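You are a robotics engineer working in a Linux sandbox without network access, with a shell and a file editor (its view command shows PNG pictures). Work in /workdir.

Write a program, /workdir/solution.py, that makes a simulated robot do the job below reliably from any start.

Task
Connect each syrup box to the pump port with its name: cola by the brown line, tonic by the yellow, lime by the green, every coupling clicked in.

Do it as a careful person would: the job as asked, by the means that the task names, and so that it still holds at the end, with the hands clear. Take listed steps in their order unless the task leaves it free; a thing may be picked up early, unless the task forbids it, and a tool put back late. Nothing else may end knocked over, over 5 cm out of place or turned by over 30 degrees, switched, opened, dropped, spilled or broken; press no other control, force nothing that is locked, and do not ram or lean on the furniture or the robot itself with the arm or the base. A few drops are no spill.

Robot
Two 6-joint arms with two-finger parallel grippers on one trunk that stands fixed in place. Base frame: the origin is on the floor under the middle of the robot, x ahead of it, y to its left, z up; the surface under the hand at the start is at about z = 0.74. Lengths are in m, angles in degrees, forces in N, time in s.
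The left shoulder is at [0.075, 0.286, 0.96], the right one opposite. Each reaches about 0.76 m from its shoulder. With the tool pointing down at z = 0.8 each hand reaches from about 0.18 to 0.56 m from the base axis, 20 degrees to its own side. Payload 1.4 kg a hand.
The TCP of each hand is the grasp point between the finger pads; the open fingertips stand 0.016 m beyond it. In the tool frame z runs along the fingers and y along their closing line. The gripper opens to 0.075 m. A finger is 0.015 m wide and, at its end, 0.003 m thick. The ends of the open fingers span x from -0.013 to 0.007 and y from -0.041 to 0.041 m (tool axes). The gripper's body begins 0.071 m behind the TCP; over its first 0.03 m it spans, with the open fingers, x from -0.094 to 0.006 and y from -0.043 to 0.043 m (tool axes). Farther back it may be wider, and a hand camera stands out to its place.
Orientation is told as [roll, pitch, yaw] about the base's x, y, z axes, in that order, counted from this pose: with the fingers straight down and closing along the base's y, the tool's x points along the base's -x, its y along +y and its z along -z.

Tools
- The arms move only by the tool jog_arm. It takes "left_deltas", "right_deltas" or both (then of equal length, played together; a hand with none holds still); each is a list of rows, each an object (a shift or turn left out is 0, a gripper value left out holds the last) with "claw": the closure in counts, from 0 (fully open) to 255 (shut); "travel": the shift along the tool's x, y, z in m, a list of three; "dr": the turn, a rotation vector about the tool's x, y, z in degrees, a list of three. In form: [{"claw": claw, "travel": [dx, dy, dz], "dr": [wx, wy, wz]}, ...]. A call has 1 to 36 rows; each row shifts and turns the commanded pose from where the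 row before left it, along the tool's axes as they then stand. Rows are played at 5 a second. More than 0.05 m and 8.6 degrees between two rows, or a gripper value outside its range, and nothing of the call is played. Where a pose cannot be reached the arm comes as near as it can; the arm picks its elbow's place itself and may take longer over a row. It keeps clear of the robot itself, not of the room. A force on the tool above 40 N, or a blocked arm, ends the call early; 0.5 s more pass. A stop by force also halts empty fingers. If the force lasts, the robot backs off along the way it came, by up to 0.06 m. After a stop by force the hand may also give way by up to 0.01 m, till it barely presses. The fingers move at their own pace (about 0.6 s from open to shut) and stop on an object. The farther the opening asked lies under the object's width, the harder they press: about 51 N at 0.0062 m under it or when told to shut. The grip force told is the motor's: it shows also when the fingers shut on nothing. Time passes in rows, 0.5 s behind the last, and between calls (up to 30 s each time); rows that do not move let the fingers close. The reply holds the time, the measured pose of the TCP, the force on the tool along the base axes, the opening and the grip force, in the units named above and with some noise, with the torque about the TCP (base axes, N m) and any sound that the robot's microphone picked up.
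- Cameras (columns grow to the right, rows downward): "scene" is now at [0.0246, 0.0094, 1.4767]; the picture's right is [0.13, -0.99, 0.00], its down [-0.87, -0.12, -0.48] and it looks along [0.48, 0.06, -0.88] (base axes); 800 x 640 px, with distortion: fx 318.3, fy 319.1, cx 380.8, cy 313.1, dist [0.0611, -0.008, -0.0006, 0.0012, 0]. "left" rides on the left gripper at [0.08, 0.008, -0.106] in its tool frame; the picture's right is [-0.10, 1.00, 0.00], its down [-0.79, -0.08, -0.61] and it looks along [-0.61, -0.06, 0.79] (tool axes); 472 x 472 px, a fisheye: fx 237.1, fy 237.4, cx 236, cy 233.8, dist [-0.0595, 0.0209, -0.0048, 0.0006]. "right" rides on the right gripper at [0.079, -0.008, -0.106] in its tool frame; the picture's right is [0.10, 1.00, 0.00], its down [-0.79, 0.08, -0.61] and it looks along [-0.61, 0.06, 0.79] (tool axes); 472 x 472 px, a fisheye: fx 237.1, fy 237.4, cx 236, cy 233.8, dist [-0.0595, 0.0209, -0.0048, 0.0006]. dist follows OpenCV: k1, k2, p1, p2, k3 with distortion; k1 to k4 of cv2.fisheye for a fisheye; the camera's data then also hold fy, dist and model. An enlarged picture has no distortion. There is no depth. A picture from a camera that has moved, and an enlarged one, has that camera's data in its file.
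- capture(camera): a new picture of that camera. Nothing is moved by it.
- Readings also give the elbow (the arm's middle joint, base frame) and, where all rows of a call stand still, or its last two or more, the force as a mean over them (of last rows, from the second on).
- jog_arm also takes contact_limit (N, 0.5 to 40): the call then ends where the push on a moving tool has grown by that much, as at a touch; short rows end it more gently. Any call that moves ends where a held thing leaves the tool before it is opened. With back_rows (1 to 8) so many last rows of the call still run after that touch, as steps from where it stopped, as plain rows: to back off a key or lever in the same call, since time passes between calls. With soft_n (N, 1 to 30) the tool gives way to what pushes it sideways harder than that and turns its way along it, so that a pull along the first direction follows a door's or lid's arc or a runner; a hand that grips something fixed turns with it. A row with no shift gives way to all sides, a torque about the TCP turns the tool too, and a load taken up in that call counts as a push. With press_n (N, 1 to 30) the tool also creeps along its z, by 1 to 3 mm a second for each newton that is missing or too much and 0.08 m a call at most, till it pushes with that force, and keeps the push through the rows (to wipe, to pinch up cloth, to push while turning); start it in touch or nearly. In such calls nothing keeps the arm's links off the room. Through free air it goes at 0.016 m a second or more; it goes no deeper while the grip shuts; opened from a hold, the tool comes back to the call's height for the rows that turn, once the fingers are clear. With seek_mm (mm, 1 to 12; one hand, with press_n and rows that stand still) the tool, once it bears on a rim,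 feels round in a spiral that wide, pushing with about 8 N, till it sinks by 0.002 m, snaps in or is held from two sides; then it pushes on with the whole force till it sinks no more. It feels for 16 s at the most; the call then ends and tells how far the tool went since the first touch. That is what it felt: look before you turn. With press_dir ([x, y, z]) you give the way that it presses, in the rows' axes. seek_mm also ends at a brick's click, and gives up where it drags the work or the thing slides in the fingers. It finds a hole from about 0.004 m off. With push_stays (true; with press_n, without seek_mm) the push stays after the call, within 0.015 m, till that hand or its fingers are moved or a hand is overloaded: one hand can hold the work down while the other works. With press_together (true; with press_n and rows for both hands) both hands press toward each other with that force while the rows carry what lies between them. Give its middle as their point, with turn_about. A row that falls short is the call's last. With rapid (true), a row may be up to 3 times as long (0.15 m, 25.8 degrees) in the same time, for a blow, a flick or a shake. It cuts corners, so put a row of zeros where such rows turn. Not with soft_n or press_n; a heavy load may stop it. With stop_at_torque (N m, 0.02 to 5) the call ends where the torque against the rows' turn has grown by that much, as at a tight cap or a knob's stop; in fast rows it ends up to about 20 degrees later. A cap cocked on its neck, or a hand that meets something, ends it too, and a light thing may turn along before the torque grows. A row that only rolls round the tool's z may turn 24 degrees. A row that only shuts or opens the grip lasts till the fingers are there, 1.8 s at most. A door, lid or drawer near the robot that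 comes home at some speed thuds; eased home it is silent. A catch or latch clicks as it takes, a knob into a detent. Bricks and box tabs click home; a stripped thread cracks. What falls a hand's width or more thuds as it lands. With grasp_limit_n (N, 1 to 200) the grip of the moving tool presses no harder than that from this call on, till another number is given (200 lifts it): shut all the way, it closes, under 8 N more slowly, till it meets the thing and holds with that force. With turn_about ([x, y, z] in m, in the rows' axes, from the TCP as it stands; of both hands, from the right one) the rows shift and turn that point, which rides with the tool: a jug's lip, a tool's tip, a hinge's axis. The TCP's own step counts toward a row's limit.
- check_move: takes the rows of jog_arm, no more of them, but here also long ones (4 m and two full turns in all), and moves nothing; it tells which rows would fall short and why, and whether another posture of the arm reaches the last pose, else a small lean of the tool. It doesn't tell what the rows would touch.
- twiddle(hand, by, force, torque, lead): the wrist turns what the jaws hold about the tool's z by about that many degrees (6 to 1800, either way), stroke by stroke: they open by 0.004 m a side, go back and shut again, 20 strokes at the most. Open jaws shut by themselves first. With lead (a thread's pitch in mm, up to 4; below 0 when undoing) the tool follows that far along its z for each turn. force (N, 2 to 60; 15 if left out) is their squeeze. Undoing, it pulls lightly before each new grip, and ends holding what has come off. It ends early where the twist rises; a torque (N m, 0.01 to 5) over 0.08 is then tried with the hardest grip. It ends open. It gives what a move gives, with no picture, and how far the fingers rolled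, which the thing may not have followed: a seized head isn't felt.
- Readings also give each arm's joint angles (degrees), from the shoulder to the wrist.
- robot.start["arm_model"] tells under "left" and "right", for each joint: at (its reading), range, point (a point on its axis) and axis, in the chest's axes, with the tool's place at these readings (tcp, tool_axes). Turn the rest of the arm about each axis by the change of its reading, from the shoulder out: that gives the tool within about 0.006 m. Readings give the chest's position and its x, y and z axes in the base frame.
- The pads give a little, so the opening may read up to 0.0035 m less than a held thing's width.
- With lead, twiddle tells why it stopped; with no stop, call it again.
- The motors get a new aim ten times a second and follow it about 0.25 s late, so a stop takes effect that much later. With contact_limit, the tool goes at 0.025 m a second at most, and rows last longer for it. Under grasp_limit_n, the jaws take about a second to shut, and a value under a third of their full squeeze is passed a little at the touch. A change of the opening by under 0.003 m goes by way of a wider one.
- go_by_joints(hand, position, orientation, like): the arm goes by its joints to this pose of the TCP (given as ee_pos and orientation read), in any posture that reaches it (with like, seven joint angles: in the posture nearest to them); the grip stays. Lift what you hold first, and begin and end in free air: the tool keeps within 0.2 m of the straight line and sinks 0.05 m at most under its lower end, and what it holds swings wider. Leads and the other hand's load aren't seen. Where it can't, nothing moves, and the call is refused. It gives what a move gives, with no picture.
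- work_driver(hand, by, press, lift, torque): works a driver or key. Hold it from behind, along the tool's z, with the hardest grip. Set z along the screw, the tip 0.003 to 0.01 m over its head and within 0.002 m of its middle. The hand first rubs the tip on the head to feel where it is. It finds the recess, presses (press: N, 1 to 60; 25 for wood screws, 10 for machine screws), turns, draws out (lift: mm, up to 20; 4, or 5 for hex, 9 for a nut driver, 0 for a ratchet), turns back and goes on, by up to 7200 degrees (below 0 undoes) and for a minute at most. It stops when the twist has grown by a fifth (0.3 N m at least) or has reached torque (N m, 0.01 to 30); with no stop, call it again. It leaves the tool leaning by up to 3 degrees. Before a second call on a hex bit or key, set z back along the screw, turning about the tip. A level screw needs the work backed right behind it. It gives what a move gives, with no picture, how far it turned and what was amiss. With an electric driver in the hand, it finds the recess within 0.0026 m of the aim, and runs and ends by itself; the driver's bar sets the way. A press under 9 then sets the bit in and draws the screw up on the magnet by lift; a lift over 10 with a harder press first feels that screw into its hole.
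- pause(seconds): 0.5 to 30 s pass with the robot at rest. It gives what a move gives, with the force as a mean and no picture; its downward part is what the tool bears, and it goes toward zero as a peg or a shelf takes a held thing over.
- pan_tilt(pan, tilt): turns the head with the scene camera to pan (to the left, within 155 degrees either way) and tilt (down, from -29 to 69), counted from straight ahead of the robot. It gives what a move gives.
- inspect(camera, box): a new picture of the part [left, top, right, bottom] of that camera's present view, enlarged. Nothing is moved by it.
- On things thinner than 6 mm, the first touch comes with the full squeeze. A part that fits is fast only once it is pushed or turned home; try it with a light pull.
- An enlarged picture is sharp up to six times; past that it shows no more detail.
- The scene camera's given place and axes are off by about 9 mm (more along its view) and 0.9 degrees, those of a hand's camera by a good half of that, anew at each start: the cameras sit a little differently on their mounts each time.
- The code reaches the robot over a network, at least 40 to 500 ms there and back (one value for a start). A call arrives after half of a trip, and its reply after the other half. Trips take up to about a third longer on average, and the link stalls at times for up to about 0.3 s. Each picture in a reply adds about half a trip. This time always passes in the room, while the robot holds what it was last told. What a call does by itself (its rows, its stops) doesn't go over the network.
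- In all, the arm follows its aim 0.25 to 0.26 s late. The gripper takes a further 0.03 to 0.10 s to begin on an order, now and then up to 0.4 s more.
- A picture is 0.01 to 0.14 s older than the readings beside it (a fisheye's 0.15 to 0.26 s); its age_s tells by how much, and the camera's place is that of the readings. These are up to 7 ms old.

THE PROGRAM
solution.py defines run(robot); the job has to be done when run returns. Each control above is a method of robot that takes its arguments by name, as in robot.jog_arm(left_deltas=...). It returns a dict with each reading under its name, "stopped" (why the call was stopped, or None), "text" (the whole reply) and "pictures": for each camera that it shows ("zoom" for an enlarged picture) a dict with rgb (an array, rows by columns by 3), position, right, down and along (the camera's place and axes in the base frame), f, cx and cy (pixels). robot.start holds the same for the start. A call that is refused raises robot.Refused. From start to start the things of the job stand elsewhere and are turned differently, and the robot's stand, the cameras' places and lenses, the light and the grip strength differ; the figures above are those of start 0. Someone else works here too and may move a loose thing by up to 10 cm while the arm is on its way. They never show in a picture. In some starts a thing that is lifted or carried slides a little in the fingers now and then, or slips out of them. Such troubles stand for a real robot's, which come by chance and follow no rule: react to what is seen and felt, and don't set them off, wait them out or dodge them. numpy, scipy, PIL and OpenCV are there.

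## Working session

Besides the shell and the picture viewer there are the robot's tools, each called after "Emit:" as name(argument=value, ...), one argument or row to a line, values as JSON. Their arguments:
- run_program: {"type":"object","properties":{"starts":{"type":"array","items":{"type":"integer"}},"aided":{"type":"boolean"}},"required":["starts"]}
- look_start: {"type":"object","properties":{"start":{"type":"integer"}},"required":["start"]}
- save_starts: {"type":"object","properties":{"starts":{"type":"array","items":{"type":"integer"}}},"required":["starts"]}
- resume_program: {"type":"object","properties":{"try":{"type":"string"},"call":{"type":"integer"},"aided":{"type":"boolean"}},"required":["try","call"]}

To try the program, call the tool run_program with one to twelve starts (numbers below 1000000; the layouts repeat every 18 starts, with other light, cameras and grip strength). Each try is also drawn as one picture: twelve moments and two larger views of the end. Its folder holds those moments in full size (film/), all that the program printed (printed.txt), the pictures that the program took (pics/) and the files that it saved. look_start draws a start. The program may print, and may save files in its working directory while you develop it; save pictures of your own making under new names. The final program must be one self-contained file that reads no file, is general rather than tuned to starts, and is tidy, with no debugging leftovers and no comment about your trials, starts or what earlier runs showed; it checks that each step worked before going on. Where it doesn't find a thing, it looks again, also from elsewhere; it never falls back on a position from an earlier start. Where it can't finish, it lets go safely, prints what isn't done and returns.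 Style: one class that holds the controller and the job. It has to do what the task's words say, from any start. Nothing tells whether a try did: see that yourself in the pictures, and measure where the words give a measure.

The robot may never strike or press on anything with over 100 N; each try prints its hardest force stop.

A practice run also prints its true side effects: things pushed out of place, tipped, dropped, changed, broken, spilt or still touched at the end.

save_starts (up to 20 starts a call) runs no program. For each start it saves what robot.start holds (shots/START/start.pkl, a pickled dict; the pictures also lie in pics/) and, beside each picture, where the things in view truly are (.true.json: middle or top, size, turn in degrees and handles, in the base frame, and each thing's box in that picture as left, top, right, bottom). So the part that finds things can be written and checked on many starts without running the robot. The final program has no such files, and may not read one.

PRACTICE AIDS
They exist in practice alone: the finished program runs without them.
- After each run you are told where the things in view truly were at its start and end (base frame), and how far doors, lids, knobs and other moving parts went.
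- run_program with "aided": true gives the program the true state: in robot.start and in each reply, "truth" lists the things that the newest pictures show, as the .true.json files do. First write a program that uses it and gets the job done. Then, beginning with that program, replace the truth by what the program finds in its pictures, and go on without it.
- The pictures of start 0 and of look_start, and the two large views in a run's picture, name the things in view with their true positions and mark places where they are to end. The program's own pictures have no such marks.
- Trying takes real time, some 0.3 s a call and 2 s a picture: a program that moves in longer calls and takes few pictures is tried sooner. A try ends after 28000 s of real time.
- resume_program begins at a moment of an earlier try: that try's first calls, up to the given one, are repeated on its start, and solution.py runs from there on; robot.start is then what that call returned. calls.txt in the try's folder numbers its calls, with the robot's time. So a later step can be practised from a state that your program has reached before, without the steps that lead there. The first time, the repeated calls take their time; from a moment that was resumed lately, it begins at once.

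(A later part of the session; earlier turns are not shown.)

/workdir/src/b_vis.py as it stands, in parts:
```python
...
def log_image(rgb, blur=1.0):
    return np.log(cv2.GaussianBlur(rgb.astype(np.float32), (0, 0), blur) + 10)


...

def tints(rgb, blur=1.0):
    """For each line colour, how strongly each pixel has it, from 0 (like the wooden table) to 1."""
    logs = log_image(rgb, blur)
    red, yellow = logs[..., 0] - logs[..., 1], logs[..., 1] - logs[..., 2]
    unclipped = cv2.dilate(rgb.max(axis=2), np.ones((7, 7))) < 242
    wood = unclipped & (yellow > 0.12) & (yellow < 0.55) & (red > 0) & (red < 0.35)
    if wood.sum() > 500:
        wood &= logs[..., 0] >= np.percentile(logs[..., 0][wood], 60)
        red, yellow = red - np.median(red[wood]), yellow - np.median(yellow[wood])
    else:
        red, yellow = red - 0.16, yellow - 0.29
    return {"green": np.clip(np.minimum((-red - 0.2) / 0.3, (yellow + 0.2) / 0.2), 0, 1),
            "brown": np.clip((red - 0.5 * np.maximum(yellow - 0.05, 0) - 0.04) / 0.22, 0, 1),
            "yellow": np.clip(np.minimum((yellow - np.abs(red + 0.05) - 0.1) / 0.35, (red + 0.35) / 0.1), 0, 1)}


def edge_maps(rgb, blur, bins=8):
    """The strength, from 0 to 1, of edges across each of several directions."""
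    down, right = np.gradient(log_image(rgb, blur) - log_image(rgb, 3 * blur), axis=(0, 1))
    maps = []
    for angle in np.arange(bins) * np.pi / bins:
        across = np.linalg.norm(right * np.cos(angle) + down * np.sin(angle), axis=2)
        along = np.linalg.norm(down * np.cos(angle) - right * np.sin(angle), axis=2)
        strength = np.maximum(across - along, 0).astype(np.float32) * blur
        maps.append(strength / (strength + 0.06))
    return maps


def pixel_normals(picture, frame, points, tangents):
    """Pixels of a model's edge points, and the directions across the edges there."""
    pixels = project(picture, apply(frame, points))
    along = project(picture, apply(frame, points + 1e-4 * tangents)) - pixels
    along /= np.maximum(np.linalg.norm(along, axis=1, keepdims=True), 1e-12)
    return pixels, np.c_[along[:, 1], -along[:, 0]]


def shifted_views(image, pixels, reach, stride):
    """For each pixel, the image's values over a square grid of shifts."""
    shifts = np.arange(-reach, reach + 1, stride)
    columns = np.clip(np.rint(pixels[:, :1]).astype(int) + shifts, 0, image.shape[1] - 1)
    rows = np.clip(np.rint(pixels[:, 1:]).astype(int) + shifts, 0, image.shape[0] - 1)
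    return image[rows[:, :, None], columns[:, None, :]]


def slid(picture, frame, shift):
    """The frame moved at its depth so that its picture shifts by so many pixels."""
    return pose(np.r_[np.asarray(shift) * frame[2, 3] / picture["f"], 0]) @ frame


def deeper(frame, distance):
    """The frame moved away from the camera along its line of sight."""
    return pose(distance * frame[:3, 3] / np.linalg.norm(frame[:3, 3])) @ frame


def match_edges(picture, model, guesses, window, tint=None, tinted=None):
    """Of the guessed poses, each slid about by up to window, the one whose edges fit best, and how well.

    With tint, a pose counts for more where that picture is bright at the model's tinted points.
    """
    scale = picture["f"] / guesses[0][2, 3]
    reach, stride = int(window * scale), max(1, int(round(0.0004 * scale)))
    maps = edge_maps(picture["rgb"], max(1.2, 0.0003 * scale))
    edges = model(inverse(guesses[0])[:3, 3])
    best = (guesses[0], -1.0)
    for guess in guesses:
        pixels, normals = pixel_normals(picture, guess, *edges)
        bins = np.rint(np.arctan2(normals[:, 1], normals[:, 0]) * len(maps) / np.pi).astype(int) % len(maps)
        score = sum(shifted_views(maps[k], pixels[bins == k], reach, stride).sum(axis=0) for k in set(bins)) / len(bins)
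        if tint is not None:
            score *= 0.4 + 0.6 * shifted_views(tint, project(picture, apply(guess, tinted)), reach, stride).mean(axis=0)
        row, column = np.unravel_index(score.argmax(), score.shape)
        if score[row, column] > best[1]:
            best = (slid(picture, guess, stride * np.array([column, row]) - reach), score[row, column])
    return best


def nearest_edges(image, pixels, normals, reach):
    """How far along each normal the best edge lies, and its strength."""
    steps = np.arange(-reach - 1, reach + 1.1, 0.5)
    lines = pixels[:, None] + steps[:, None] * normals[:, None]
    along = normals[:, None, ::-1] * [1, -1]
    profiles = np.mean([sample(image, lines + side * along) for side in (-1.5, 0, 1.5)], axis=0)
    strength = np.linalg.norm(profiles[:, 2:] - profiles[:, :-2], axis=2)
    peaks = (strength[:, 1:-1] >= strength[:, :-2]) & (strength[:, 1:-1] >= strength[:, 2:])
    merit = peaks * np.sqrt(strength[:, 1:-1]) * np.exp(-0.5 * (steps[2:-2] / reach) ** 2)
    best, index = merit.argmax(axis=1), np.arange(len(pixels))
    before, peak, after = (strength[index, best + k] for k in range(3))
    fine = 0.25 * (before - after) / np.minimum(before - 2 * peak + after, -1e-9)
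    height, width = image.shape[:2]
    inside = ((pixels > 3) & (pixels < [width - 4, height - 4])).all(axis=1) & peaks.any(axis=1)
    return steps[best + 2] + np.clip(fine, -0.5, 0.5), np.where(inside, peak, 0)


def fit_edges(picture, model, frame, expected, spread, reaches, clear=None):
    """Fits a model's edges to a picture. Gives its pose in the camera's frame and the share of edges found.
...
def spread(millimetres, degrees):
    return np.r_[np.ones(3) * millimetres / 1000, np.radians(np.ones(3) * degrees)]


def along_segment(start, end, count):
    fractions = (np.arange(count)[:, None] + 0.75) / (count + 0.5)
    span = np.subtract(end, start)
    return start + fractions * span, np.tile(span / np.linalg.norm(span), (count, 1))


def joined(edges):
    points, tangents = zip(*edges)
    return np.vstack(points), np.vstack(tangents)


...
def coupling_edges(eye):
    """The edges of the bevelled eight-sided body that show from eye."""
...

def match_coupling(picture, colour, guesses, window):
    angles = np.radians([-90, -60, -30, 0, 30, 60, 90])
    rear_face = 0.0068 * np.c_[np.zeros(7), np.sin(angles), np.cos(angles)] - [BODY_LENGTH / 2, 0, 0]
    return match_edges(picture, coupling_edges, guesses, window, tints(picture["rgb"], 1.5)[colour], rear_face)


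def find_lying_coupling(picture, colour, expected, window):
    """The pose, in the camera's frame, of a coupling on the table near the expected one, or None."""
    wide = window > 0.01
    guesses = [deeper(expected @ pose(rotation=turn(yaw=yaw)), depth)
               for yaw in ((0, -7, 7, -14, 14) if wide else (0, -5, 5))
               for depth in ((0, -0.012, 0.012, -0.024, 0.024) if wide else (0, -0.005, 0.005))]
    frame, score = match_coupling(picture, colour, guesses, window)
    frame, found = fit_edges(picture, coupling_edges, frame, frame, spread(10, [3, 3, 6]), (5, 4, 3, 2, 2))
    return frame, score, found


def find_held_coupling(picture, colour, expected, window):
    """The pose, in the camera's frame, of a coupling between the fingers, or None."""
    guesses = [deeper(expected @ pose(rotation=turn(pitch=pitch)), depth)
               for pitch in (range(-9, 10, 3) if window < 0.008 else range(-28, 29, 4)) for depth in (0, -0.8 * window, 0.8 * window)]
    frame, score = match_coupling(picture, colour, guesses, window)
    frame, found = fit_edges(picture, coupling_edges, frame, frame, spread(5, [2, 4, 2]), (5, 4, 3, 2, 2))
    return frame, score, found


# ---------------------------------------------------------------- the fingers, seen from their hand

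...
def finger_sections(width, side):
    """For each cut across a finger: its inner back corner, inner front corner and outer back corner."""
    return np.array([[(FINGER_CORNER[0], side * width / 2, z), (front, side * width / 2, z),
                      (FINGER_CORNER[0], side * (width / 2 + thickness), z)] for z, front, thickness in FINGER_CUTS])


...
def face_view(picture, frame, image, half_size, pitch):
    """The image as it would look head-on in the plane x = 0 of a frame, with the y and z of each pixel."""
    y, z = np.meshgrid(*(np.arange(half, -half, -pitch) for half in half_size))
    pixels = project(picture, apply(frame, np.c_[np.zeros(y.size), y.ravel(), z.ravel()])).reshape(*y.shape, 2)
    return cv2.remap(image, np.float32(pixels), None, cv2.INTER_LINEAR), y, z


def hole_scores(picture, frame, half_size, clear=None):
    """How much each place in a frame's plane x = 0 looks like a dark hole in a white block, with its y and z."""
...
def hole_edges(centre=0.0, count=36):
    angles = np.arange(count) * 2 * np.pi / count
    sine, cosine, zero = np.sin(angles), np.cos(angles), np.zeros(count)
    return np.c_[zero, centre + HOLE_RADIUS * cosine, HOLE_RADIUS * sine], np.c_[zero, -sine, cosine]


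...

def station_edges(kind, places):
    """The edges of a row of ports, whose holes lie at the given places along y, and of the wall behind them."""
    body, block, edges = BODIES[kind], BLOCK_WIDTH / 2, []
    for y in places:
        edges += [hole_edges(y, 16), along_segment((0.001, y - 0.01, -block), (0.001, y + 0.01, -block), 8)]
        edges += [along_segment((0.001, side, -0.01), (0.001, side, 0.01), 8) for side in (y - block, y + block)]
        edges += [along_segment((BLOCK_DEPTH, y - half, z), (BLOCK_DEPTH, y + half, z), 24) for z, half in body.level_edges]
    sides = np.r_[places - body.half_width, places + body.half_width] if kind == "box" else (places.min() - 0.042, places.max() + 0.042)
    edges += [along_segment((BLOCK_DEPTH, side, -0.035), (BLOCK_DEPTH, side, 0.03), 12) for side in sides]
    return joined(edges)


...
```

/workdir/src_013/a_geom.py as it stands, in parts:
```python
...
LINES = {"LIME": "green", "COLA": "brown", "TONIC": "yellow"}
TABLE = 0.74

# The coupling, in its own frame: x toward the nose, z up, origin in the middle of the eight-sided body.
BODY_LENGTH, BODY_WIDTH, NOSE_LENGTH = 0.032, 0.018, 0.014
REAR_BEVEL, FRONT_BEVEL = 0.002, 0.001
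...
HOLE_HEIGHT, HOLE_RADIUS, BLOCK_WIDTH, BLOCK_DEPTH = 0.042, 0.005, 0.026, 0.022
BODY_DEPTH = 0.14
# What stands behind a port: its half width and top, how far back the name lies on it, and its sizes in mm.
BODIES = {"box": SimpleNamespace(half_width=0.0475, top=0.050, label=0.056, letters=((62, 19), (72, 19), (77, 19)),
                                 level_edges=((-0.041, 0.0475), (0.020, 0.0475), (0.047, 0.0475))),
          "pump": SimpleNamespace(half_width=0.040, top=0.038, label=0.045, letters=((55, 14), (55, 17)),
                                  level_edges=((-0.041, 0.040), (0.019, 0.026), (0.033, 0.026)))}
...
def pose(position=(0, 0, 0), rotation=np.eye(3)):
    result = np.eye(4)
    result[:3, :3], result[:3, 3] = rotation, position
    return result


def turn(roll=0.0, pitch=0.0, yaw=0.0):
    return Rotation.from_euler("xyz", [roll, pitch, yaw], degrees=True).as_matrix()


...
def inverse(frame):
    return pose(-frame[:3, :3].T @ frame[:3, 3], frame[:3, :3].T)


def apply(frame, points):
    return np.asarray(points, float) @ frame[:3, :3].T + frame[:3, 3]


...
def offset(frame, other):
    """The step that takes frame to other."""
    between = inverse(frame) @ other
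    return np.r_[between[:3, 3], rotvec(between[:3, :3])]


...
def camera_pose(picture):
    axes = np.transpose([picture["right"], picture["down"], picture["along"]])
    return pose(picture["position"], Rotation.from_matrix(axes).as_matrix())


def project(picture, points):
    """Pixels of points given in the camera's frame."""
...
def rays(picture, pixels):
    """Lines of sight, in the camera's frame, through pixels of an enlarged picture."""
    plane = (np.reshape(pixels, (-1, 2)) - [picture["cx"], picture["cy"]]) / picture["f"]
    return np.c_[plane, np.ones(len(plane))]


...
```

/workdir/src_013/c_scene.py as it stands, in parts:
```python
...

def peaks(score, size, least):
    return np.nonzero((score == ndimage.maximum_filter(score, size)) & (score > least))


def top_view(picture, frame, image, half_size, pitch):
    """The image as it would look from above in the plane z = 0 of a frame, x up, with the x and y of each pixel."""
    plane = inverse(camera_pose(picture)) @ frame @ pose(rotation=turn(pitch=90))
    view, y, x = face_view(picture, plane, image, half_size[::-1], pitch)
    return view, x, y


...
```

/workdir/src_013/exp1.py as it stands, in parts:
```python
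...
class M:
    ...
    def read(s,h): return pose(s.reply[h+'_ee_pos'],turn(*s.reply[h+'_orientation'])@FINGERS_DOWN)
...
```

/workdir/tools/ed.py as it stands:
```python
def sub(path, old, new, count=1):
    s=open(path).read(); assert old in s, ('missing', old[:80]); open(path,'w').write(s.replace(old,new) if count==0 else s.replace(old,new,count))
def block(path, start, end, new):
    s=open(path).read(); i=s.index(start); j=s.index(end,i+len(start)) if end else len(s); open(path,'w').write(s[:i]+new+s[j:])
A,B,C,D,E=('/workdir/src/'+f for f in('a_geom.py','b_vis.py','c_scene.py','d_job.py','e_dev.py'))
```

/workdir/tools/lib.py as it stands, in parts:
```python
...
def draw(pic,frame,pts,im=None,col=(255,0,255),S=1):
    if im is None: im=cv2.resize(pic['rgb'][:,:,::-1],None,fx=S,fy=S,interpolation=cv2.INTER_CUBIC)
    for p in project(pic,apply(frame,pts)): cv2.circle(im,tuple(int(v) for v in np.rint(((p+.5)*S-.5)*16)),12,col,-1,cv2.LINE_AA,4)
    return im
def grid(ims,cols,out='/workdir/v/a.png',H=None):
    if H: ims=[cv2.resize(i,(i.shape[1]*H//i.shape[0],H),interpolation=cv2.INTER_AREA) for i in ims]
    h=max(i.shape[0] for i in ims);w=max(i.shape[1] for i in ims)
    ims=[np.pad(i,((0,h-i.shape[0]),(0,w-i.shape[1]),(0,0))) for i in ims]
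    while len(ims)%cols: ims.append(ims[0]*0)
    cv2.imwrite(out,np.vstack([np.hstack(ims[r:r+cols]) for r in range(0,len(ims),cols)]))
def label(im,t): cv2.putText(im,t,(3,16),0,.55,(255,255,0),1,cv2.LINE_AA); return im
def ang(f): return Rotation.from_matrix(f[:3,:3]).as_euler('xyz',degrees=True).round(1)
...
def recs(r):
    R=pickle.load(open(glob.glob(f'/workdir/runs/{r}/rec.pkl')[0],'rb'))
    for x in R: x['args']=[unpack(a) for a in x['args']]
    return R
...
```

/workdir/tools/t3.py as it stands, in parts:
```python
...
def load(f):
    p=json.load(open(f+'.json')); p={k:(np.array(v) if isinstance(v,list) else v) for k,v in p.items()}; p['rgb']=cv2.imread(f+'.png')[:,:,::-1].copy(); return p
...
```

View /workdir/v/a.png

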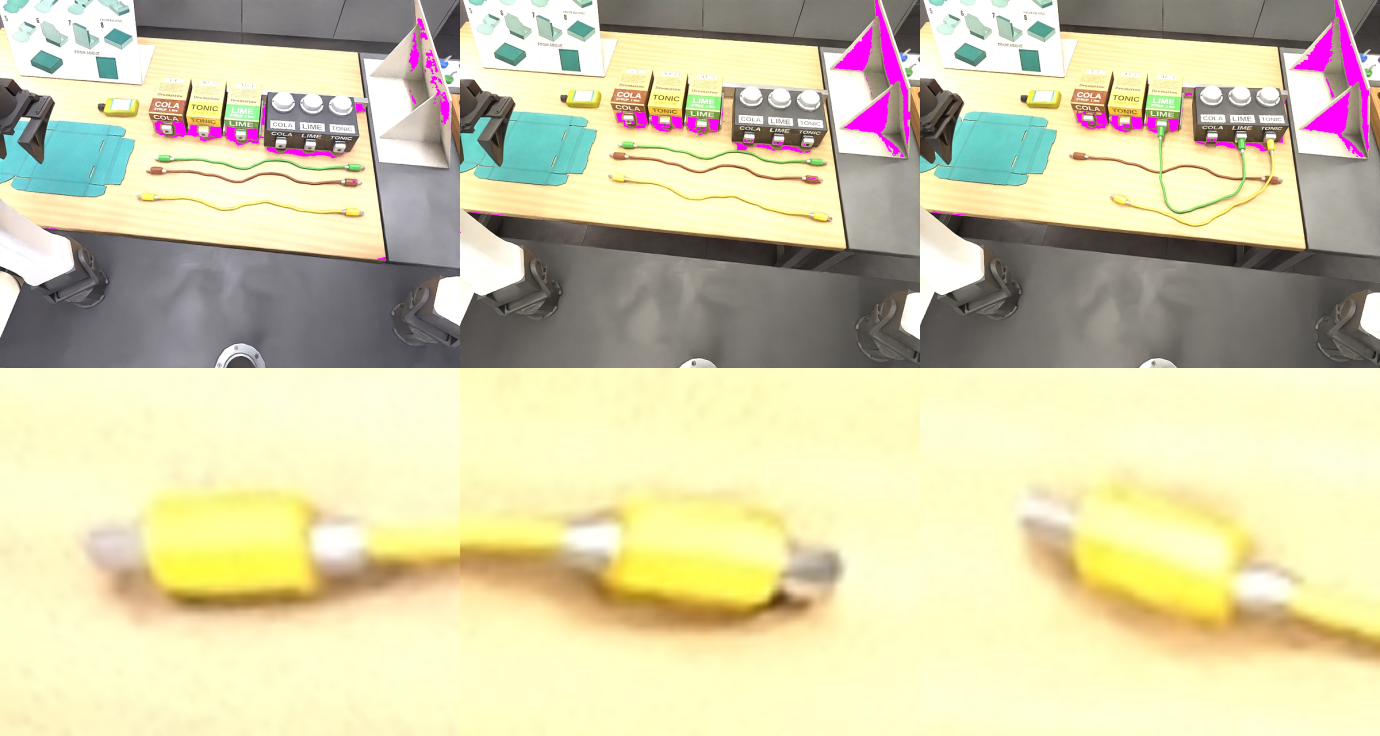

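```bash
cd /workdir && cat > /tmp/e.py <<'E'
exec(open('/workdir/tools/ed.py').read())
block(B,'def tints(','def edge_maps(','''def tints(rgb, blur=1.0, table=np.s_[:, :]):
    """For each line colour, how strongly each pixel has it, from 0 (like the wood in the part table) to 1."""
    logs = log_image(rgb, blur)
    hues = logs[..., :2] - logs[..., 1:]
    wood = ((hues > [-0.03, 0.13]) & (hues < [0.35, 0.55])).all(axis=2)

    def against(wood):
        light, samples = logs[table][wood[table], 0], hues[table][wood[table]]
        usual = np.median(samples[light >= np.percentile(light, 60)], axis=0) if len(light) > 200 else WOOD_HUES
        return cv2.split(hues - np.float32(usual))

    red, yellow = against(wood)
    shade_red, shade_yellow = against(wood & (cv2.dilate(rgb.max(axis=2), np.ones((5, 5))) < 242))
    return {"green": np.clip(np.minimum((-red - 0.12) / 0.33, (yellow + 0.13) / 0.2), 0, 1),
            "brown": np.clip((shade_red - 0.5 * np.maximum(shade_yellow - 0.05, 0) - 0.04) / 0.22, 0, 1),
            "yellow": np.clip(np.minimum((yellow - np.abs(red) - 0.08) / 0.35, (red + 0.25) / 0.1), 0, 1)}


''')
sub(A,'TABLE = 0.74\n','''TABLE = 0.74
# The logarithms of red over green and of green over blue that wood usually has.
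WOOD_HUES = (0.16, 0.29)
''')
block(B,'def match_edges(','def nearest_edges(','''def around_outline(pixels, distance):
    """Pixels spread over the convex outline of the given ones, and pixels at a distance outside it."""
    hull = cv2.convexHull(np.float32(pixels))[:, 0]
    hull, middle = np.r_[hull, hull[:1]], (hull.min(axis=0) + hull.max(axis=0)) / 2
    lengths = np.r_[0, np.cumsum(np.linalg.norm(np.diff(hull, axis=0), axis=1))]
    spokes = np.transpose([np.interp(np.arange(20) * lengths[-1] / 20, lengths, values) for values in hull.T]) - middle
    outward = spokes / np.linalg.norm(spokes, axis=1, keepdims=True)
    return middle + np.r_[0.8 * spokes, 0.4 * spokes[::2]], middle + spokes + distance * outward


def match_edges(picture, model, guesses, window, tint=None):
    """Of the guessed poses, each slid about by up to window, the one whose edges fit best, and how well.

    With tint, a pose counts for more where that image is bright inside the model's outline and dark around it.
    """
    scale = picture["f"] / guesses[0][2, 3]
    reach, stride = int(window * scale), max(1, int(round(0.0005 * scale)))
    maps = edge_maps(picture["rgb"], max(1.2, 0.0003 * scale))
    edges = model(inverse(guesses[0])[:3, 3])
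    best = (guesses[0], -1.0)
    for guess in guesses:
        pixels, normals = pixel_normals(picture, guess, *edges)
        bins = direction_bins(normals, maps)
        score = sum(shifted_views(maps[k], pixels[bins == k], reach, stride).sum(axis=0) for k in set(bins)) / len(bins)
        if tint is not None:
            inside, outside = (shifted_views(tint, part, reach, stride).mean(axis=0) for part in around_outline(pixels, 0.003 * scale))
            score = np.sqrt(score * (0.05 + 0.95 * np.maximum(inside - outside, 0)))
        row, column = np.unravel_index(score.argmax(), score.shape)
        if score[row, column] > best[1]:
            best = (slid(picture, guess, stride * np.array([column, row]) - reach), score[row, column])
    return best


''')
sub(B,'def pixel_normals(','''def direction_bins(normals, maps):
    return np.rint(np.arctan2(normals[:, 1], normals[:, 0]) * len(maps) / np.pi).astype(int) % len(maps)


def pixel_normals(''')
block(B,'def match_coupling(','# ---------------------------------------------------------------- the fingers','''def find_lying_coupling(picture, colour, expected, window):
    """The pose, in the camera's frame, of a coupling on the table near the expected one, and how sure that is."""
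    tint, frame = tints(picture["rgb"], 1.5)[colour], expected
    stages = [(window, range(-18, 19, 9), np.arange(-0.03, 0.046, 0.015))] * (window > 0.01)
    for reach, yaws, depths in stages + [(min(window, 0.008), (0, -5, 5), (0, -0.006, 0.006))]:
        guesses = [deeper(frame @ pose(rotation=turn(yaw=yaw)), depth) for yaw in sorted(yaws, key=abs) for depth in sorted(depths, key=abs)]
        frame, score = match_edges(picture, coupling_edges, guesses, reach, tint)
    frame, found = fit_edges(picture, coupling_edges, frame, frame, spread(10, [3, 3, 6]), (5, 4, 3, 2, 2))
    return frame, score, found


def find_held_coupling(picture, colour, expected, window):
    """The pose, in the camera's frame, of a coupling between the fingers, and how sure that is."""
    guesses = [deeper(expected @ pose(rotation=turn(pitch=pitch)), depth)
               for pitch in (range(-9, 10, 3) if window < 0.008 else range(-28, 29, 4)) for depth in (0, -0.8 * window, 0.8 * window)]
    frame, score = match_edges(picture, coupling_edges, guesses, window, tints(picture["rgb"], 1.5)[colour])
    frame, found = fit_edges(picture, coupling_edges, frame, frame, spread(5, [2, 4, 2]), (5, 4, 3, 2, 2))
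    return frame, score, found


''')
E
python3 /tmp/e.py; cat > tools/t14.py <<'E'
# wide lying fits: new against old, judged by the next narrow fit
exec(open('/workdir/tools/lib.py').read())
from multiprocessing import Pool
cv2.setNumThreads(1)
def job(r):
    R=recs(r); out=[]; seen=set()
    for i,x in enumerate(R):
        if x['fn']=='find_lying_coupling' and x['args'][3]>.01:
            k=(x['key'],tuple((x['tool'][:3,3]*100).round()))
            if k in seen: continue
            seen.add(k); t=time.process_time(); o=find_lying_coupling(*x['args'][:3],.04); t=time.process_time()-t
            nxt=R[i+1] if i+1<len(R) and R[i+1]['fn']=='find_lying_coupling' and R[i+1]['out'][2]>.6 else None
            def err(f): return np.nan if nxt is None else 1e3*np.linalg.norm((camera_pose(x['args'][0])@f-camera_pose(nxt['args'][0])@nxt['out'][0])[:3,3])
            out.append((r,i,x['args'][1],o,x['out'][1:],err(o[0]),err(x['out'][0]),t))
    return out
with Pool(2) as p: res=sum(p.map(job,[d.split('/')[-1] for d in sorted(glob.glob('/workdir/runs/'+sys.argv[1]))],1),[])
pickle.dump(res,open('/tmp/t14.pkl','wb'))
a=np.array([(x[3][1],x[3][2],x[4][1],x[5],x[6],x[7]) for x in res]); np.set_printoptions(precision=2)
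print(len(a)); 
for n,c in zip(('score','found','old found','err','old err','time'),a.T): print(n,np.nanpercentile(c,[0,5,10,50,90,100]))
ims=[]
for x in sorted(res,key=lambda x:x[3][1]*x[3][2])[:12]:
    pic=recs(x[0])[x[1]]['args'][0]; f=x[3][0]
    ims.append(label(draw(pic,f,coupling_edges(inverse(f)[:3,3])[0]),f'{x[0][9:]} #{x[1]} {x[3][1]:.2f} {x[3][2]:.2f}'))
grid(ims,4,H=340)
E
OMP_NUM_THREADS=1 python3 tools/t14.py '013_*'
```

```text
128
score [0.33 0.45 0.48 0.58 0.64 0.67]
found [0.23 0.5  0.65 0.89 0.94 0.96]
old found [0.2  0.37 0.43 0.85 0.93 0.97]
err [0.69 1.44 1.67 3.36 5.32 7.77]
old err [ 0.67  1.37  1.74  3.66  6.46 16.04]
time [1.42 1.49 1.52 3.13 3.45 3.7 ]
```

View /workdir/v/a.png

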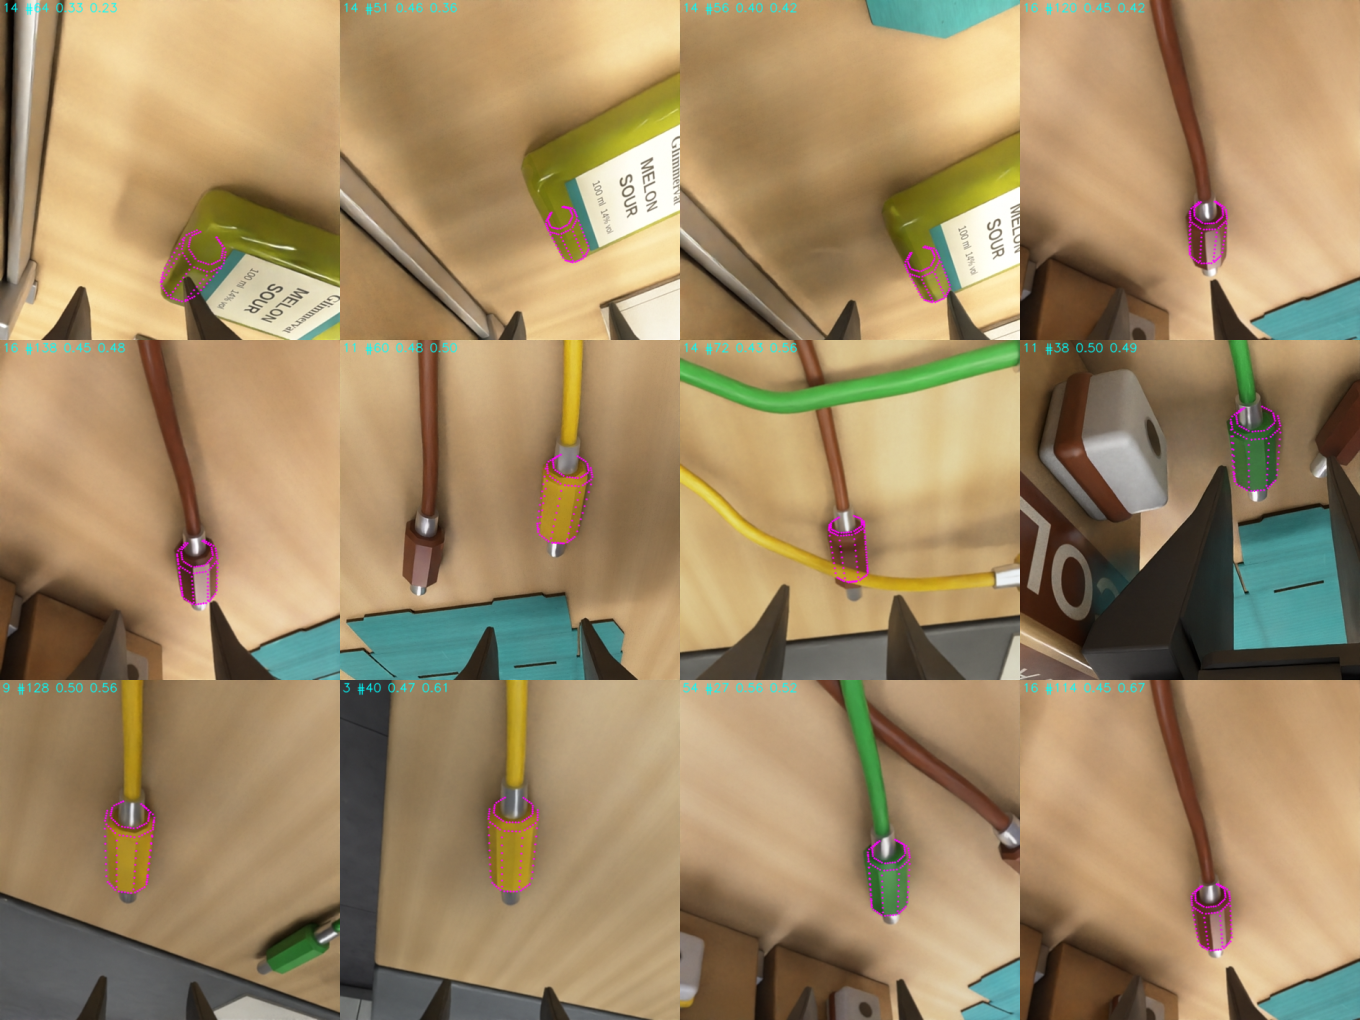

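```bash
cd /workdir && cat > /tmp/e.py <<'E'
exec(open('/workdir/tools/ed.py').read())
sub(B,'def station_edges(','''def row_turn(picture, frame, corners, rolls, yaws, clear=True):
    """The turn of a frame that lays its y along the long straight edges of what lies between the corners."""
    down, right = np.gradient(log_image(picture["rgb"])[..., 1])
    strength, region = np.abs(down), np.zeros(down.shape, np.uint8)
    cv2.fillConvexPoly(region, cv2.convexHull(np.int32(project(picture, apply(frame, corners)))), 1)
    above, below = np.roll(strength, 1, axis=0), np.roll(strength, -1, axis=0)
    rows, columns = np.nonzero(region & clear & (strength > np.maximum(1.5 * np.abs(right), 0.02)) & (strength > np.maximum(above, below)))
    above, strength, below, side = above[rows, columns], strength[rows, columns], below[rows, columns], down[rows, columns] > 0
    lines = rays(picture, np.c_[columns, rows + 0.5 * (above - below) / (above - 2 * strength + below)]) @ frame[:3, :3]

    def sharpness(rotation):
        ahead, _, up = (lines @ rotation).T
        bins = np.int32(3 * picture["f"] * (np.arctan2(up, ahead) + 2.5 + 3.5 * side))
        return np.sum(ndimage.gaussian_filter1d(np.bincount(bins, strength / (strength + 0.05), 1), 2.0) ** 2)

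    return pose(rotation=max((turn(roll, 0, yaw) for roll in rolls for yaw in yaws), key=sharpness))


def station_edges(''')
E
python3 /tmp/e.py; cat > tools/t15.py <<'E'
exec(open('/workdir/tools/lib.py').read())
from multiprocessing import Pool
cv2.setNumThreads(1)
def job(r):
    R=recs(r); out=[]
    for i,x in enumerate(R):
        if x['fn']=='find_station':
            pic,kind,places,exp,clear=x['args']; o=x['out']
            if o[1]<.55: continue
            f=pose(o[0][:3,3],exp[:3,:3]); b=BODIES[kind]
            corners=list(itertools.product((.01,.07),(places.min()-b.half_width-.008,places.max()+b.half_width+.008),(-.044,b.top)))
            t=time.process_time(); T=row_turn(pic,f,corners,np.arange(-7,7.1,.25),np.arange(-15,15.1,1),clear); t=time.process_time()-t
            out.append((r,i,kind,ang(T),ang(inverse(f)@o[0]),o[2],t,f@T,x['key'][1]))
    return out
with Pool(2) as p: res=sum(p.map(job,[d.split('/')[-1] for d in sorted(glob.glob('/workdir/runs/01[23]_*'))],1),[])
pickle.dump(res,open('/tmp/t15.pkl','wb'))
for kind in BODIES:
    r=[x for x in res if x[2]==kind]; d=np.array([x[3]-x[4] for x in r]); n=np.array([x[3] for x in r])
    print(kind,len(r),'new-old mean',d.mean(0),'sd',d.std(0),'new mean',n.mean(0),'sd',n.std(0),'t',np.mean([x[6] for x in r]))
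    print(' | '.join(f"{x[0][9:]}#{x[1]}{x[8][0]} {x[3][0]:.1f},{x[3][2]:.0f} old {x[4][0]:.1f},{x[4][2]:.0f} f{x[5]:.2f}" for x in r if abs(x[3]-x[4])[2]>2.5))
E
OMP_NUM_THREADS=1 python3 tools/t15.py
```

```text
box 38 new-old mean [ 0.0553 -0.6895 -0.0921] sd [1.2217 1.3827 1.7817] new mean [-0.1368  0.      0.6053] sd [1.7971 0.     2.1342] t 0.772702433236842
11#72C 0.5,-5 old 4.6,3 f0.75 | 17#82C 0.2,-1 old 1.9,2 f0.85 | 18#57L 0.0,2 old -2.8,-1 f0.57 | 9#51C 2.5,-4 old 4.9,0 f0.48
pump 55 new-old mean [0.7709 0.7709 1.1273] sd [1.9307 1.6231 3.3425] new mean [-0.2727  0.      2.4727] sd [2.1418 0.     5.9202] t 0.7275691460181813
0#70T 1.3,-1 old -1.0,-4 f0.77 | 16#21L 0.8,-3 old 3.5,2 f0.56 | 16#48L -0.2,13 old -3.6,9 f0.49 | 16#58L -2.8,15 old -2.3,-1 f0.37 | 16#98T -3.5,15 old -7.0,9 f0.54 | 36#40C -6.0,5 old -6.4,8 f0.50 | 36#54C 1.0,13 old -6.6,1 f0.56 | 36#124T -0.3,15 old -3.8,8 f0.56 | 36#136T -1.0,15 old -7.2,9 f0.45 | 36#150T -1.0,15 old -4.8,10 f0.44 | 36#157T -1.0,15 old -8.5,8 f0.45
```

```bash
cd /workdir && cat > tools/t16.py <<'E'
exec(open('/workdir/tools/lib.py').read())
res=pickle.load(open('/tmp/t15.pkl','rb')); ims=[]; cache={}
def R(r):
    if r not in cache: cache.clear(); cache[r]=recs(r)
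    return cache[r]
avg={'box':[],'pump':[]}; sp=[]
for x in res:
    r=R(x[0])[x[1]]; pic,kind,places,exp,clear=r['args']; f=x[7]
    # scale from the spacing of the holes
    sc,y,z=hole_scores(pic,f,(.3,.02),clear); idx=peaks(sc,25,.55); ys=np.sort(y[idx]); S={'box':.105,'pump':.079}[kind]
    if len(ys)>=2:
        n=round((ys[-1]-ys[0])/S)
        if n in (1,2) and abs((ys[-1]-ys[0])/n/S-1)<.1:
            k=S*n/(ys[-1]-ys[0]); g=pose(f[:3,3]*k,f[:3,:3]); sp.append((kind,np.linalg.norm(f[:3,3])*(k-1)*1e3))
            g=g@pose([0,ys[np.abs(ys).argmin()]*k,np.mean(z[idx])*k])
            mid=np.round(places.mean()/S)*S
            v=face_view(pic,g@pose([.022,mid,0]),np.dstack([pic['rgb'][:,:,::-1]*clear[...,None],255*clear]).astype(np.float32),(.18,.07),.0005)[0]
            avg[kind].append(v)
    if f'{x[0][9:]}#{x[1]}' in ('16#21','16#48','36#124','11#72','9#51','0#70') and x[0].startswith('013'):
        v=face_view(pic,f@pose([.022,places.mean(),0]),pic['rgb'][:,:,::-1].copy(),(.18,.07),.001)[0]
        v[::14,::4]=(255,0,255); ims.append(label(v,f'{x[0][9:]}#{x[1]}'))
for k in avg: print(k,len(avg[k]),'depth change mm',np.mean([s for q,s in sp if q==k]),np.std([s for q,s in sp if q==k]))
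top=np.vstack([np.hstack(ims[:2]),np.hstack(ims[2:4]),np.hstack(ims[4:6])])
av=[]
for k in avg:
    s=np.sum(avg[k],axis=0); v=np.uint8(np.clip(255*(s[...,:3]/np.maximum(s[...,3:],1))**.7,0,255))
    for z in range(-60,61,10): cv2.line(v,(0,140-2*z),(12 if z%50 else 24,140-2*z),(255,0,255))
    for y in range(-170,171,10): cv2.line(v,(360-2*y,0),(360-2*y,6 if y%50 else 14),(255,0,255))
    av.append(v)
    g=cv2.GaussianBlur(np.log(s[...,:3]/np.maximum(s[...,3:],1)+.04),(0,0),1); gy=np.linalg.norm(np.gradient(g,axis=0),axis=2)[:,130:590].mean(1); gx=np.linalg.norm(np.gradient(g,axis=1),axis=2)[80:210].mean(0)
    print(k,'z',[(70-i/2,round(float(gy[i]),3)) for i in peaks(gy,5,.02)[0]]); print('  y',[(180-i/2,round(float(gx[i]),3)) for i in peaks(gx,9,.04)[0]])
av=np.vstack(av); top=np.pad(top,((0,av.shape[0]-top.shape[0]),(0,0),(0,0)))
cv2.imwrite('/workdir/v/a.png',np.hstack([top,av]))
E
python3 tools/t16.py
```

```text
box 23 depth change mm 2.6172834442117003 5.71919374122481
pump 19 depth change mm -2.11009405374338 7.921638603957843
box z [(np.float64(67.5), 0.049), (np.float64(65.5), 0.044), (np.float64(61.0), 0.049), (np.float64(53.0), 0.076), (np.float64(48.5), 0.172), (np.float64(43.0), 0.063), (np.float64(39.5), 0.053), (np.float64(29.0), 0.076), (np.float64(25.0), 0.08), (np.float64(20.5), 0.091), (np.float64(13.5), 0.047), (np.float64(10.5), 0.032), (np.float64(7.0), 0.042), (np.float64(-3.5), 0.029), (np.float64(-31.0), 0.037), (np.float64(-38.5), 0.036), (np.float64(-41.5), 0.051)]
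  y [(np.float64(153.0), 0.089), (np.float64(150.0), 0.091), (np.float64(98.5), 0.07), (np.float64(92.5), 0.052), (np.float64(90.0), 0.043), (np.float64(57.0), 0.192), (np.float64(53.0), 0.059), (np.float64(47.0), 0.124), (np.float64(20.0), 0.046), (np.float64(-11.0), 0.047), (np.float64(-47.5), 0.21), (np.float64(-54.5), 0.059), (np.float64(-59.0), 0.131), (np.float64(-90.5), 0.04), (np.float64(-94.5), 0.041), (np.float64(-153.0), 0.077), (np.float64(-160.5), 0.043)]
pump z [(np.float64(69.0), 0.037), (np.float64(65.5), 0.025), (np.float64(62.5), 0.037), (np.float64(55.0), 0.208), (np.float64(52.0), 0.06), (np.float64(46.0), 0.081), (np.float64(42.5), 0.303), (np.float64(39.5), 0.051), (np.float64(36.5), 0.22), (np.float64(33.0), 0.178), (np.float64(30.5), 0.087), (np.float64(21.5), 0.097), (np.float64(18.5), 0.173), (np.float64(13.0), 0.122), (np.float64(10.5), 0.062), (np.float64(6.0), 0.077), (np.float64(-4.5), 0.047), (np.float64(-15.0), 0.025), (np.float64(-24.5), 0.021), (np.float64(-34.0), 0.08), (np.float64(-41.0), 0.056), (np.float64(-43.0), 0.053)]
  y [(np.float64(122.0), 0.167), (np.float64(107.5), 0.047), (np.float64(104.0), 0.042), (np.float64(97.5), 0.084), (np.float64(92.5), 0.055), (np.float64(89.0), 0.056), (np.float64(82.0), 0.049), (np.float64(79.0), 0.055), (np.float64(76.0), 0.06), (np.float64(73.0), 0.061), (np.float64(66.5), 0.183), (np.float64(54.0), 0.049), (np.float64(41.5), 0.043), (np.float64(26.0), 0.078), (np.float64(21.5), 0.07), (np.float64(12.0), 0.139), (np.float64(8.5), 0.092), (np.float64(6.0), 0.086), (np.float64(-1.0), 0.065), (np.float64(-3.5), 0.059), (np.float64(-7.0), 0.066), (np.float64(-12.5), 0.103), (np.float64(-17.0), 0.051), (np.float64(-21.0), 0.106), (np.float64(-26.0), 0.061), (np.float64(-54.0), 0.073), (np.float64(-57.5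), 0.072), (np.float64(-60.5), 0.072), (np.float64(-66.5), 0.11), (np.float64(-72.0), 0.103), (np.float64(-76.5), 0.071), (np.float64(-79.5), 0.067), (np.float64(-82.5), 0.041), (np.float64(-90.5), 0.083), (np.float64(-99.0), 0.065), (np.float64(-109.0), 0.097), (np.float64(-119.5), 0.198), (np.float64(-178.5), 0.043)]
```

View /workdir/v/a.png

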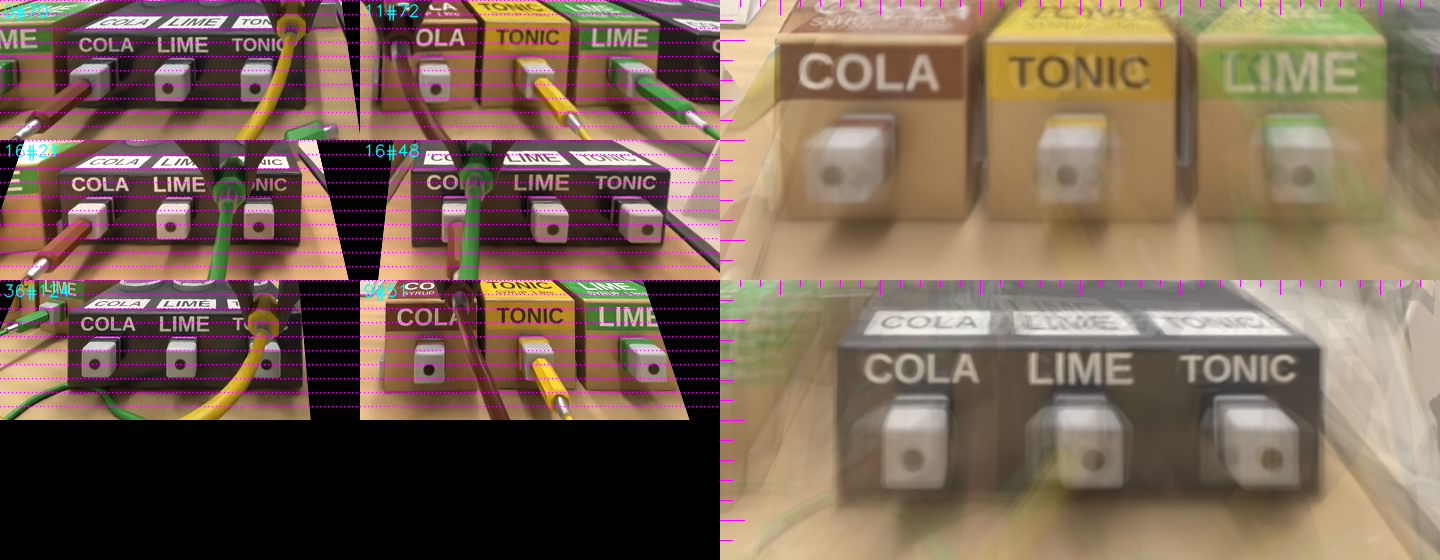

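```bash
cd /workdir && cat > /tmp/e.py <<'E'
exec(open('/workdir/tools/ed.py').read())
block(A,'# What stands behind a port','FINGER_CORNER','''# What stands behind a port: its half width and top, the spacing of its kind, how far back the name lies on it,
# the name's sizes in mm, and the height and half length of the level edges on its front.
BODIES = {"box": SimpleNamespace(half_width=0.0475, top=0.050, spacing=0.105, label=0.056,
                                 letters=((62, 19), (72, 19), (77, 19)),
                                 level_edges=((-0.0415, 0.0475), (0.0205, 0.0475), (0.048, 0.0475))),
          "pump": SimpleNamespace(half_width=0.042, top=0.038, spacing=0.079, label=0.045,
                                  letters=((55, 14), (55, 17)),
                                  level_edges=((-0.040, 0.040), (0.0185, 0.026), (0.033, 0.026)))}

''')
block(B,'def station_edges(',None,'''def station_edges(kind, places, free):
    """The edges of a row of ports at places along y, some of them free, and of the wall behind them."""
    body, block, edges = BODIES[kind], BLOCK_WIDTH / 2, [hole_edges(y, 16) for y in free]
    for y in places:
        edges.append(along_segment((0.001, y - 0.01, -block), (0.001, y + 0.01, -block), 8))
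        edges += [along_segment((0.001, side, -0.01), (0.001, side, 0.01), 8) for side in (y - block, y + block)]
        edges += [along_segment((BLOCK_DEPTH, y - half, z), (BLOCK_DEPTH, y + half, z), 24) for z, half in body.level_edges]
    sides = np.array([places - body.half_width, places + body.half_width])
    for side in sides.flat if kind == "box" else (sides.min(), sides.max()):
        edges.append(along_segment((BLOCK_DEPTH, side, -0.035), (BLOCK_DEPTH, side, 0.03), 12))
    return joined(edges)


def station_corners(kind, places):
    """The corners of a block that holds the front part of a row of ports."""
    body = BODIES[kind]
    sides = min(places) - body.half_width - 0.008, max(places) + body.half_width + 0.008
    return list(itertools.product((0.01, 0.07), sides, (-HOLE_HEIGHT - 0.002, body.top)))


def find_station(picture, kind, places, free, expected, clear):
    """The pose, in the camera's frame, of the port at place 0 in a row of ports, and how sure that is."""
    scores, y, z = hole_scores(picture, expected, (np.abs(places).max() + 0.06, 0.045), clear)
    anchors = [(scores[at] - 2 * abs(y[at] - place), expected @ pose([0, y[at], z[at]]), pose([0, -place, 0]))
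               for at in zip(*peaks(scores, 15, 0.45)) for place in free if abs(y[at] - place) < 0.07]
    if not anchors:
        return expected, 0.0, 0.0
    anchors = sorted(anchors, key=lambda anchor: -anchor[0])[:8]
    level = row_turn(picture, anchors[0][1] @ anchors[0][2], station_corners(kind, places),
                     np.arange(-7, 7.1, 0.25), range(-16, 17), clear)
    edges, maps = station_edges(kind, places, free), np.array(edge_maps(picture["rgb"], 1.8))

    def score(guess):
        pixels, normals = pixel_normals(picture, guess, *edges)
        columns, rows = np.clip(np.rint(pixels).astype(int), 0, np.subtract(clear.shape[::-1], 1)).T
        return np.mean(np.where(clear[rows, columns], maps[direction_bins(normals, maps), rows, columns], 0.15))

    guess = max((deeper(hole, depth) @ level @ pose(rotation=turn(pitch=pitch)) @ along for _, hole, along in anchors
                 for depth in np.arange(-0.04, 0.041, 0.004) for pitch in (0, -3, 3)), key=score)
    frame, found = fit_edges(picture, lambda eye: edges, guess, pose(guess[:3, 3], (expected @ level)[:3, :3]),
                             spread(15, [0.4, 1.5, 0.6]), (4, 4, 3, 2, 2), clear)
    return frame, score(frame), found
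''')
sub(B,'def tints(','''def peaks(score, size, least):
    return np.nonzero((score == ndimage.maximum_filter(score, size)) & (score > least))


def tints(''')
block(C,'def peaks(','def top_view(','')
E
python3 /tmp/e.py; cat > tools/t17.py <<'E'
exec(open('/workdir/tools/lib.py').read())
from multiprocessing import Pool
cv2.setNumThreads(1)
def job(r):
    R=recs(r); out=[]
    for i,x in enumerate(R):
        if x['fn']=='find_station':
            pic,kind,places,exp,clear=x['args']; S=BODIES[kind].spacing; places=np.round(places/S)*S
            t=time.process_time(); o=find_station(pic,kind,places,places,exp,clear); t=time.process_time()-t
            # the same with the expectation half a place off
            alt=[np.linalg.norm((find_station(pic,kind,places,places,exp@pose([0,d,0]),clear)[0]-o[0])[:3,3]) for d in (-.03,.03)]
            nxt=[y for y in R[i+1:i+3] if y['fn']=='find_hole' and y['out'][1]>.6 and y['out'][2]>.9]
            def err(f):
                if not nxt: return np.full(3,np.nan)
                return 1e3*offset(camera_pose(pic)@f,camera_pose(nxt[0]['args'][0])@nxt[0]['out'][0])[:3]
            out.append((r,i,kind,o,x['out'][2],err(o[0]),err(x['out'][0]),t,max(alt),places,ang(inverse(exp)@o[0])))
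    return out
with Pool(2) as p: res=sum(p.map(job,[d.split('/')[-1] for d in sorted(glob.glob('/workdir/runs/013_*'))],1),[])
np.set_printoptions(precision=2)
for kind in BODIES:
    r=[x for x in res if x[2]==kind]
    print(kind,len(r),'score',np.percentile([x[3][1] for x in r],[0,5,10,50,90]),'found',np.percentile([x[3][2] for x in r],[0,5,10,50,90]),'old',np.percentile([x[4] for x in r],[0,5,10,50,90]))
    for j in (5,6): a=np.array([x[j] for x in r]); print('  err',np.nanmean(a,0),np.nanstd(a,0))
    print('  angles',np.mean([x[10] for x in r],0),np.std([x[10] for x in r],0),'t',np.mean([x[7] for x in r]),'unstable',[(x[0][9:],x[1],round(x[8],3)) for x in r if x[8]>.01])
ims=[]
for x in sorted(res,key=lambda x:x[3][1]*x[3][2])[:8]:
    pic=recs(x[0])[x[1]]['args'][0]; f=x[3][0]
    ims.append(label(draw(pic,f,station_edges(x[2],x[9],x[9])[0]),f'{x[0][9:]} #{x[1]} {x[3][1]:.2f} {x[3][2]:.2f}'))
grid(ims,4,H=380)
E
OMP_NUM_THREADS=1 python3 tools/t17.py
```

```text
box 41 score [0.   0.26 0.33 0.51 0.57] found [0.   0.37 0.48 0.68 0.79] old [0.4  0.46 0.48 0.65 0.79]
  err [ 1.56 -1.44  0.13] [3.04 3.05 1.86]
  err [ 2.5  -1.45 -1.08] [4.01 3.09 2.62]
  angles [-0.39 -0.07 -0.1 ] [2.19 1.42 3.12] t 1.0780022118780503 unstable [('0', 29, np.float64(0.097)), ('18', 82, np.float64(0.03)), ('36', 82, np.float64(0.102)), ('5', 45, np.float64(0.03)), ('7', 81, np.float64(0.109)), ('9', 50, np.float64(0.01)), ('9', 51, np.float64(0.015))]
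pump 66 score [0.   0.   0.   0.54 0.65] found [0.   0.   0.   0.75 0.84] old [0.26 0.43 0.44 0.59 0.81]
  err [ 3.07  0.73 -3.14] [3.49 2.76 2.  ]
  err [ 2.21  0.29 -2.29] [3.92 2.8  1.83]
  angles [ 0.   -0.61  4.94] [1.58 1.89 7.69] t 0.9367648119696975 unstable [('16', 57, np.float64(0.079)), ('16', 58, np.float64(0.08)), ('16', 59, np.float64(0.076)), ('16', 83, np.float64(0.079)), ('16', 96, np.float64(0.03)), ('16', 97, np.float64(0.077)), ('16', 98, np.float64(0.079)), ('36', 14, np.float64(0.079)), ('36', 27, np.float64(0.079)), ('36', 40, np.float64(0.079)), ('36', 53, np.float64(0.078)), ('36', 54, np.float64(0.06)), ('36', 136, np.float64(0.028)), ('36', 150, np.float64(0.029)), ('36', 156, np.float64(0.078)), ('36', 157, np.float64(0.082)), ('5', 37, np.float64(0.033)), ('7', 44, np.float64(0.03)), ('7', 54, np.float64(0.03)), ('7', 55, np.float64(0.03)), ('7', 56, np.float64(0.03)), ('7', 63, np.float64(0.03)), ('7', 64, np.float64(0.03)), ('7', 65, np.float64(0.03)), ('7', 72, np.float64(0.03)), ('7', 73, np.float64(0.03)), ('7', 74, np.float64(0.03))]
```

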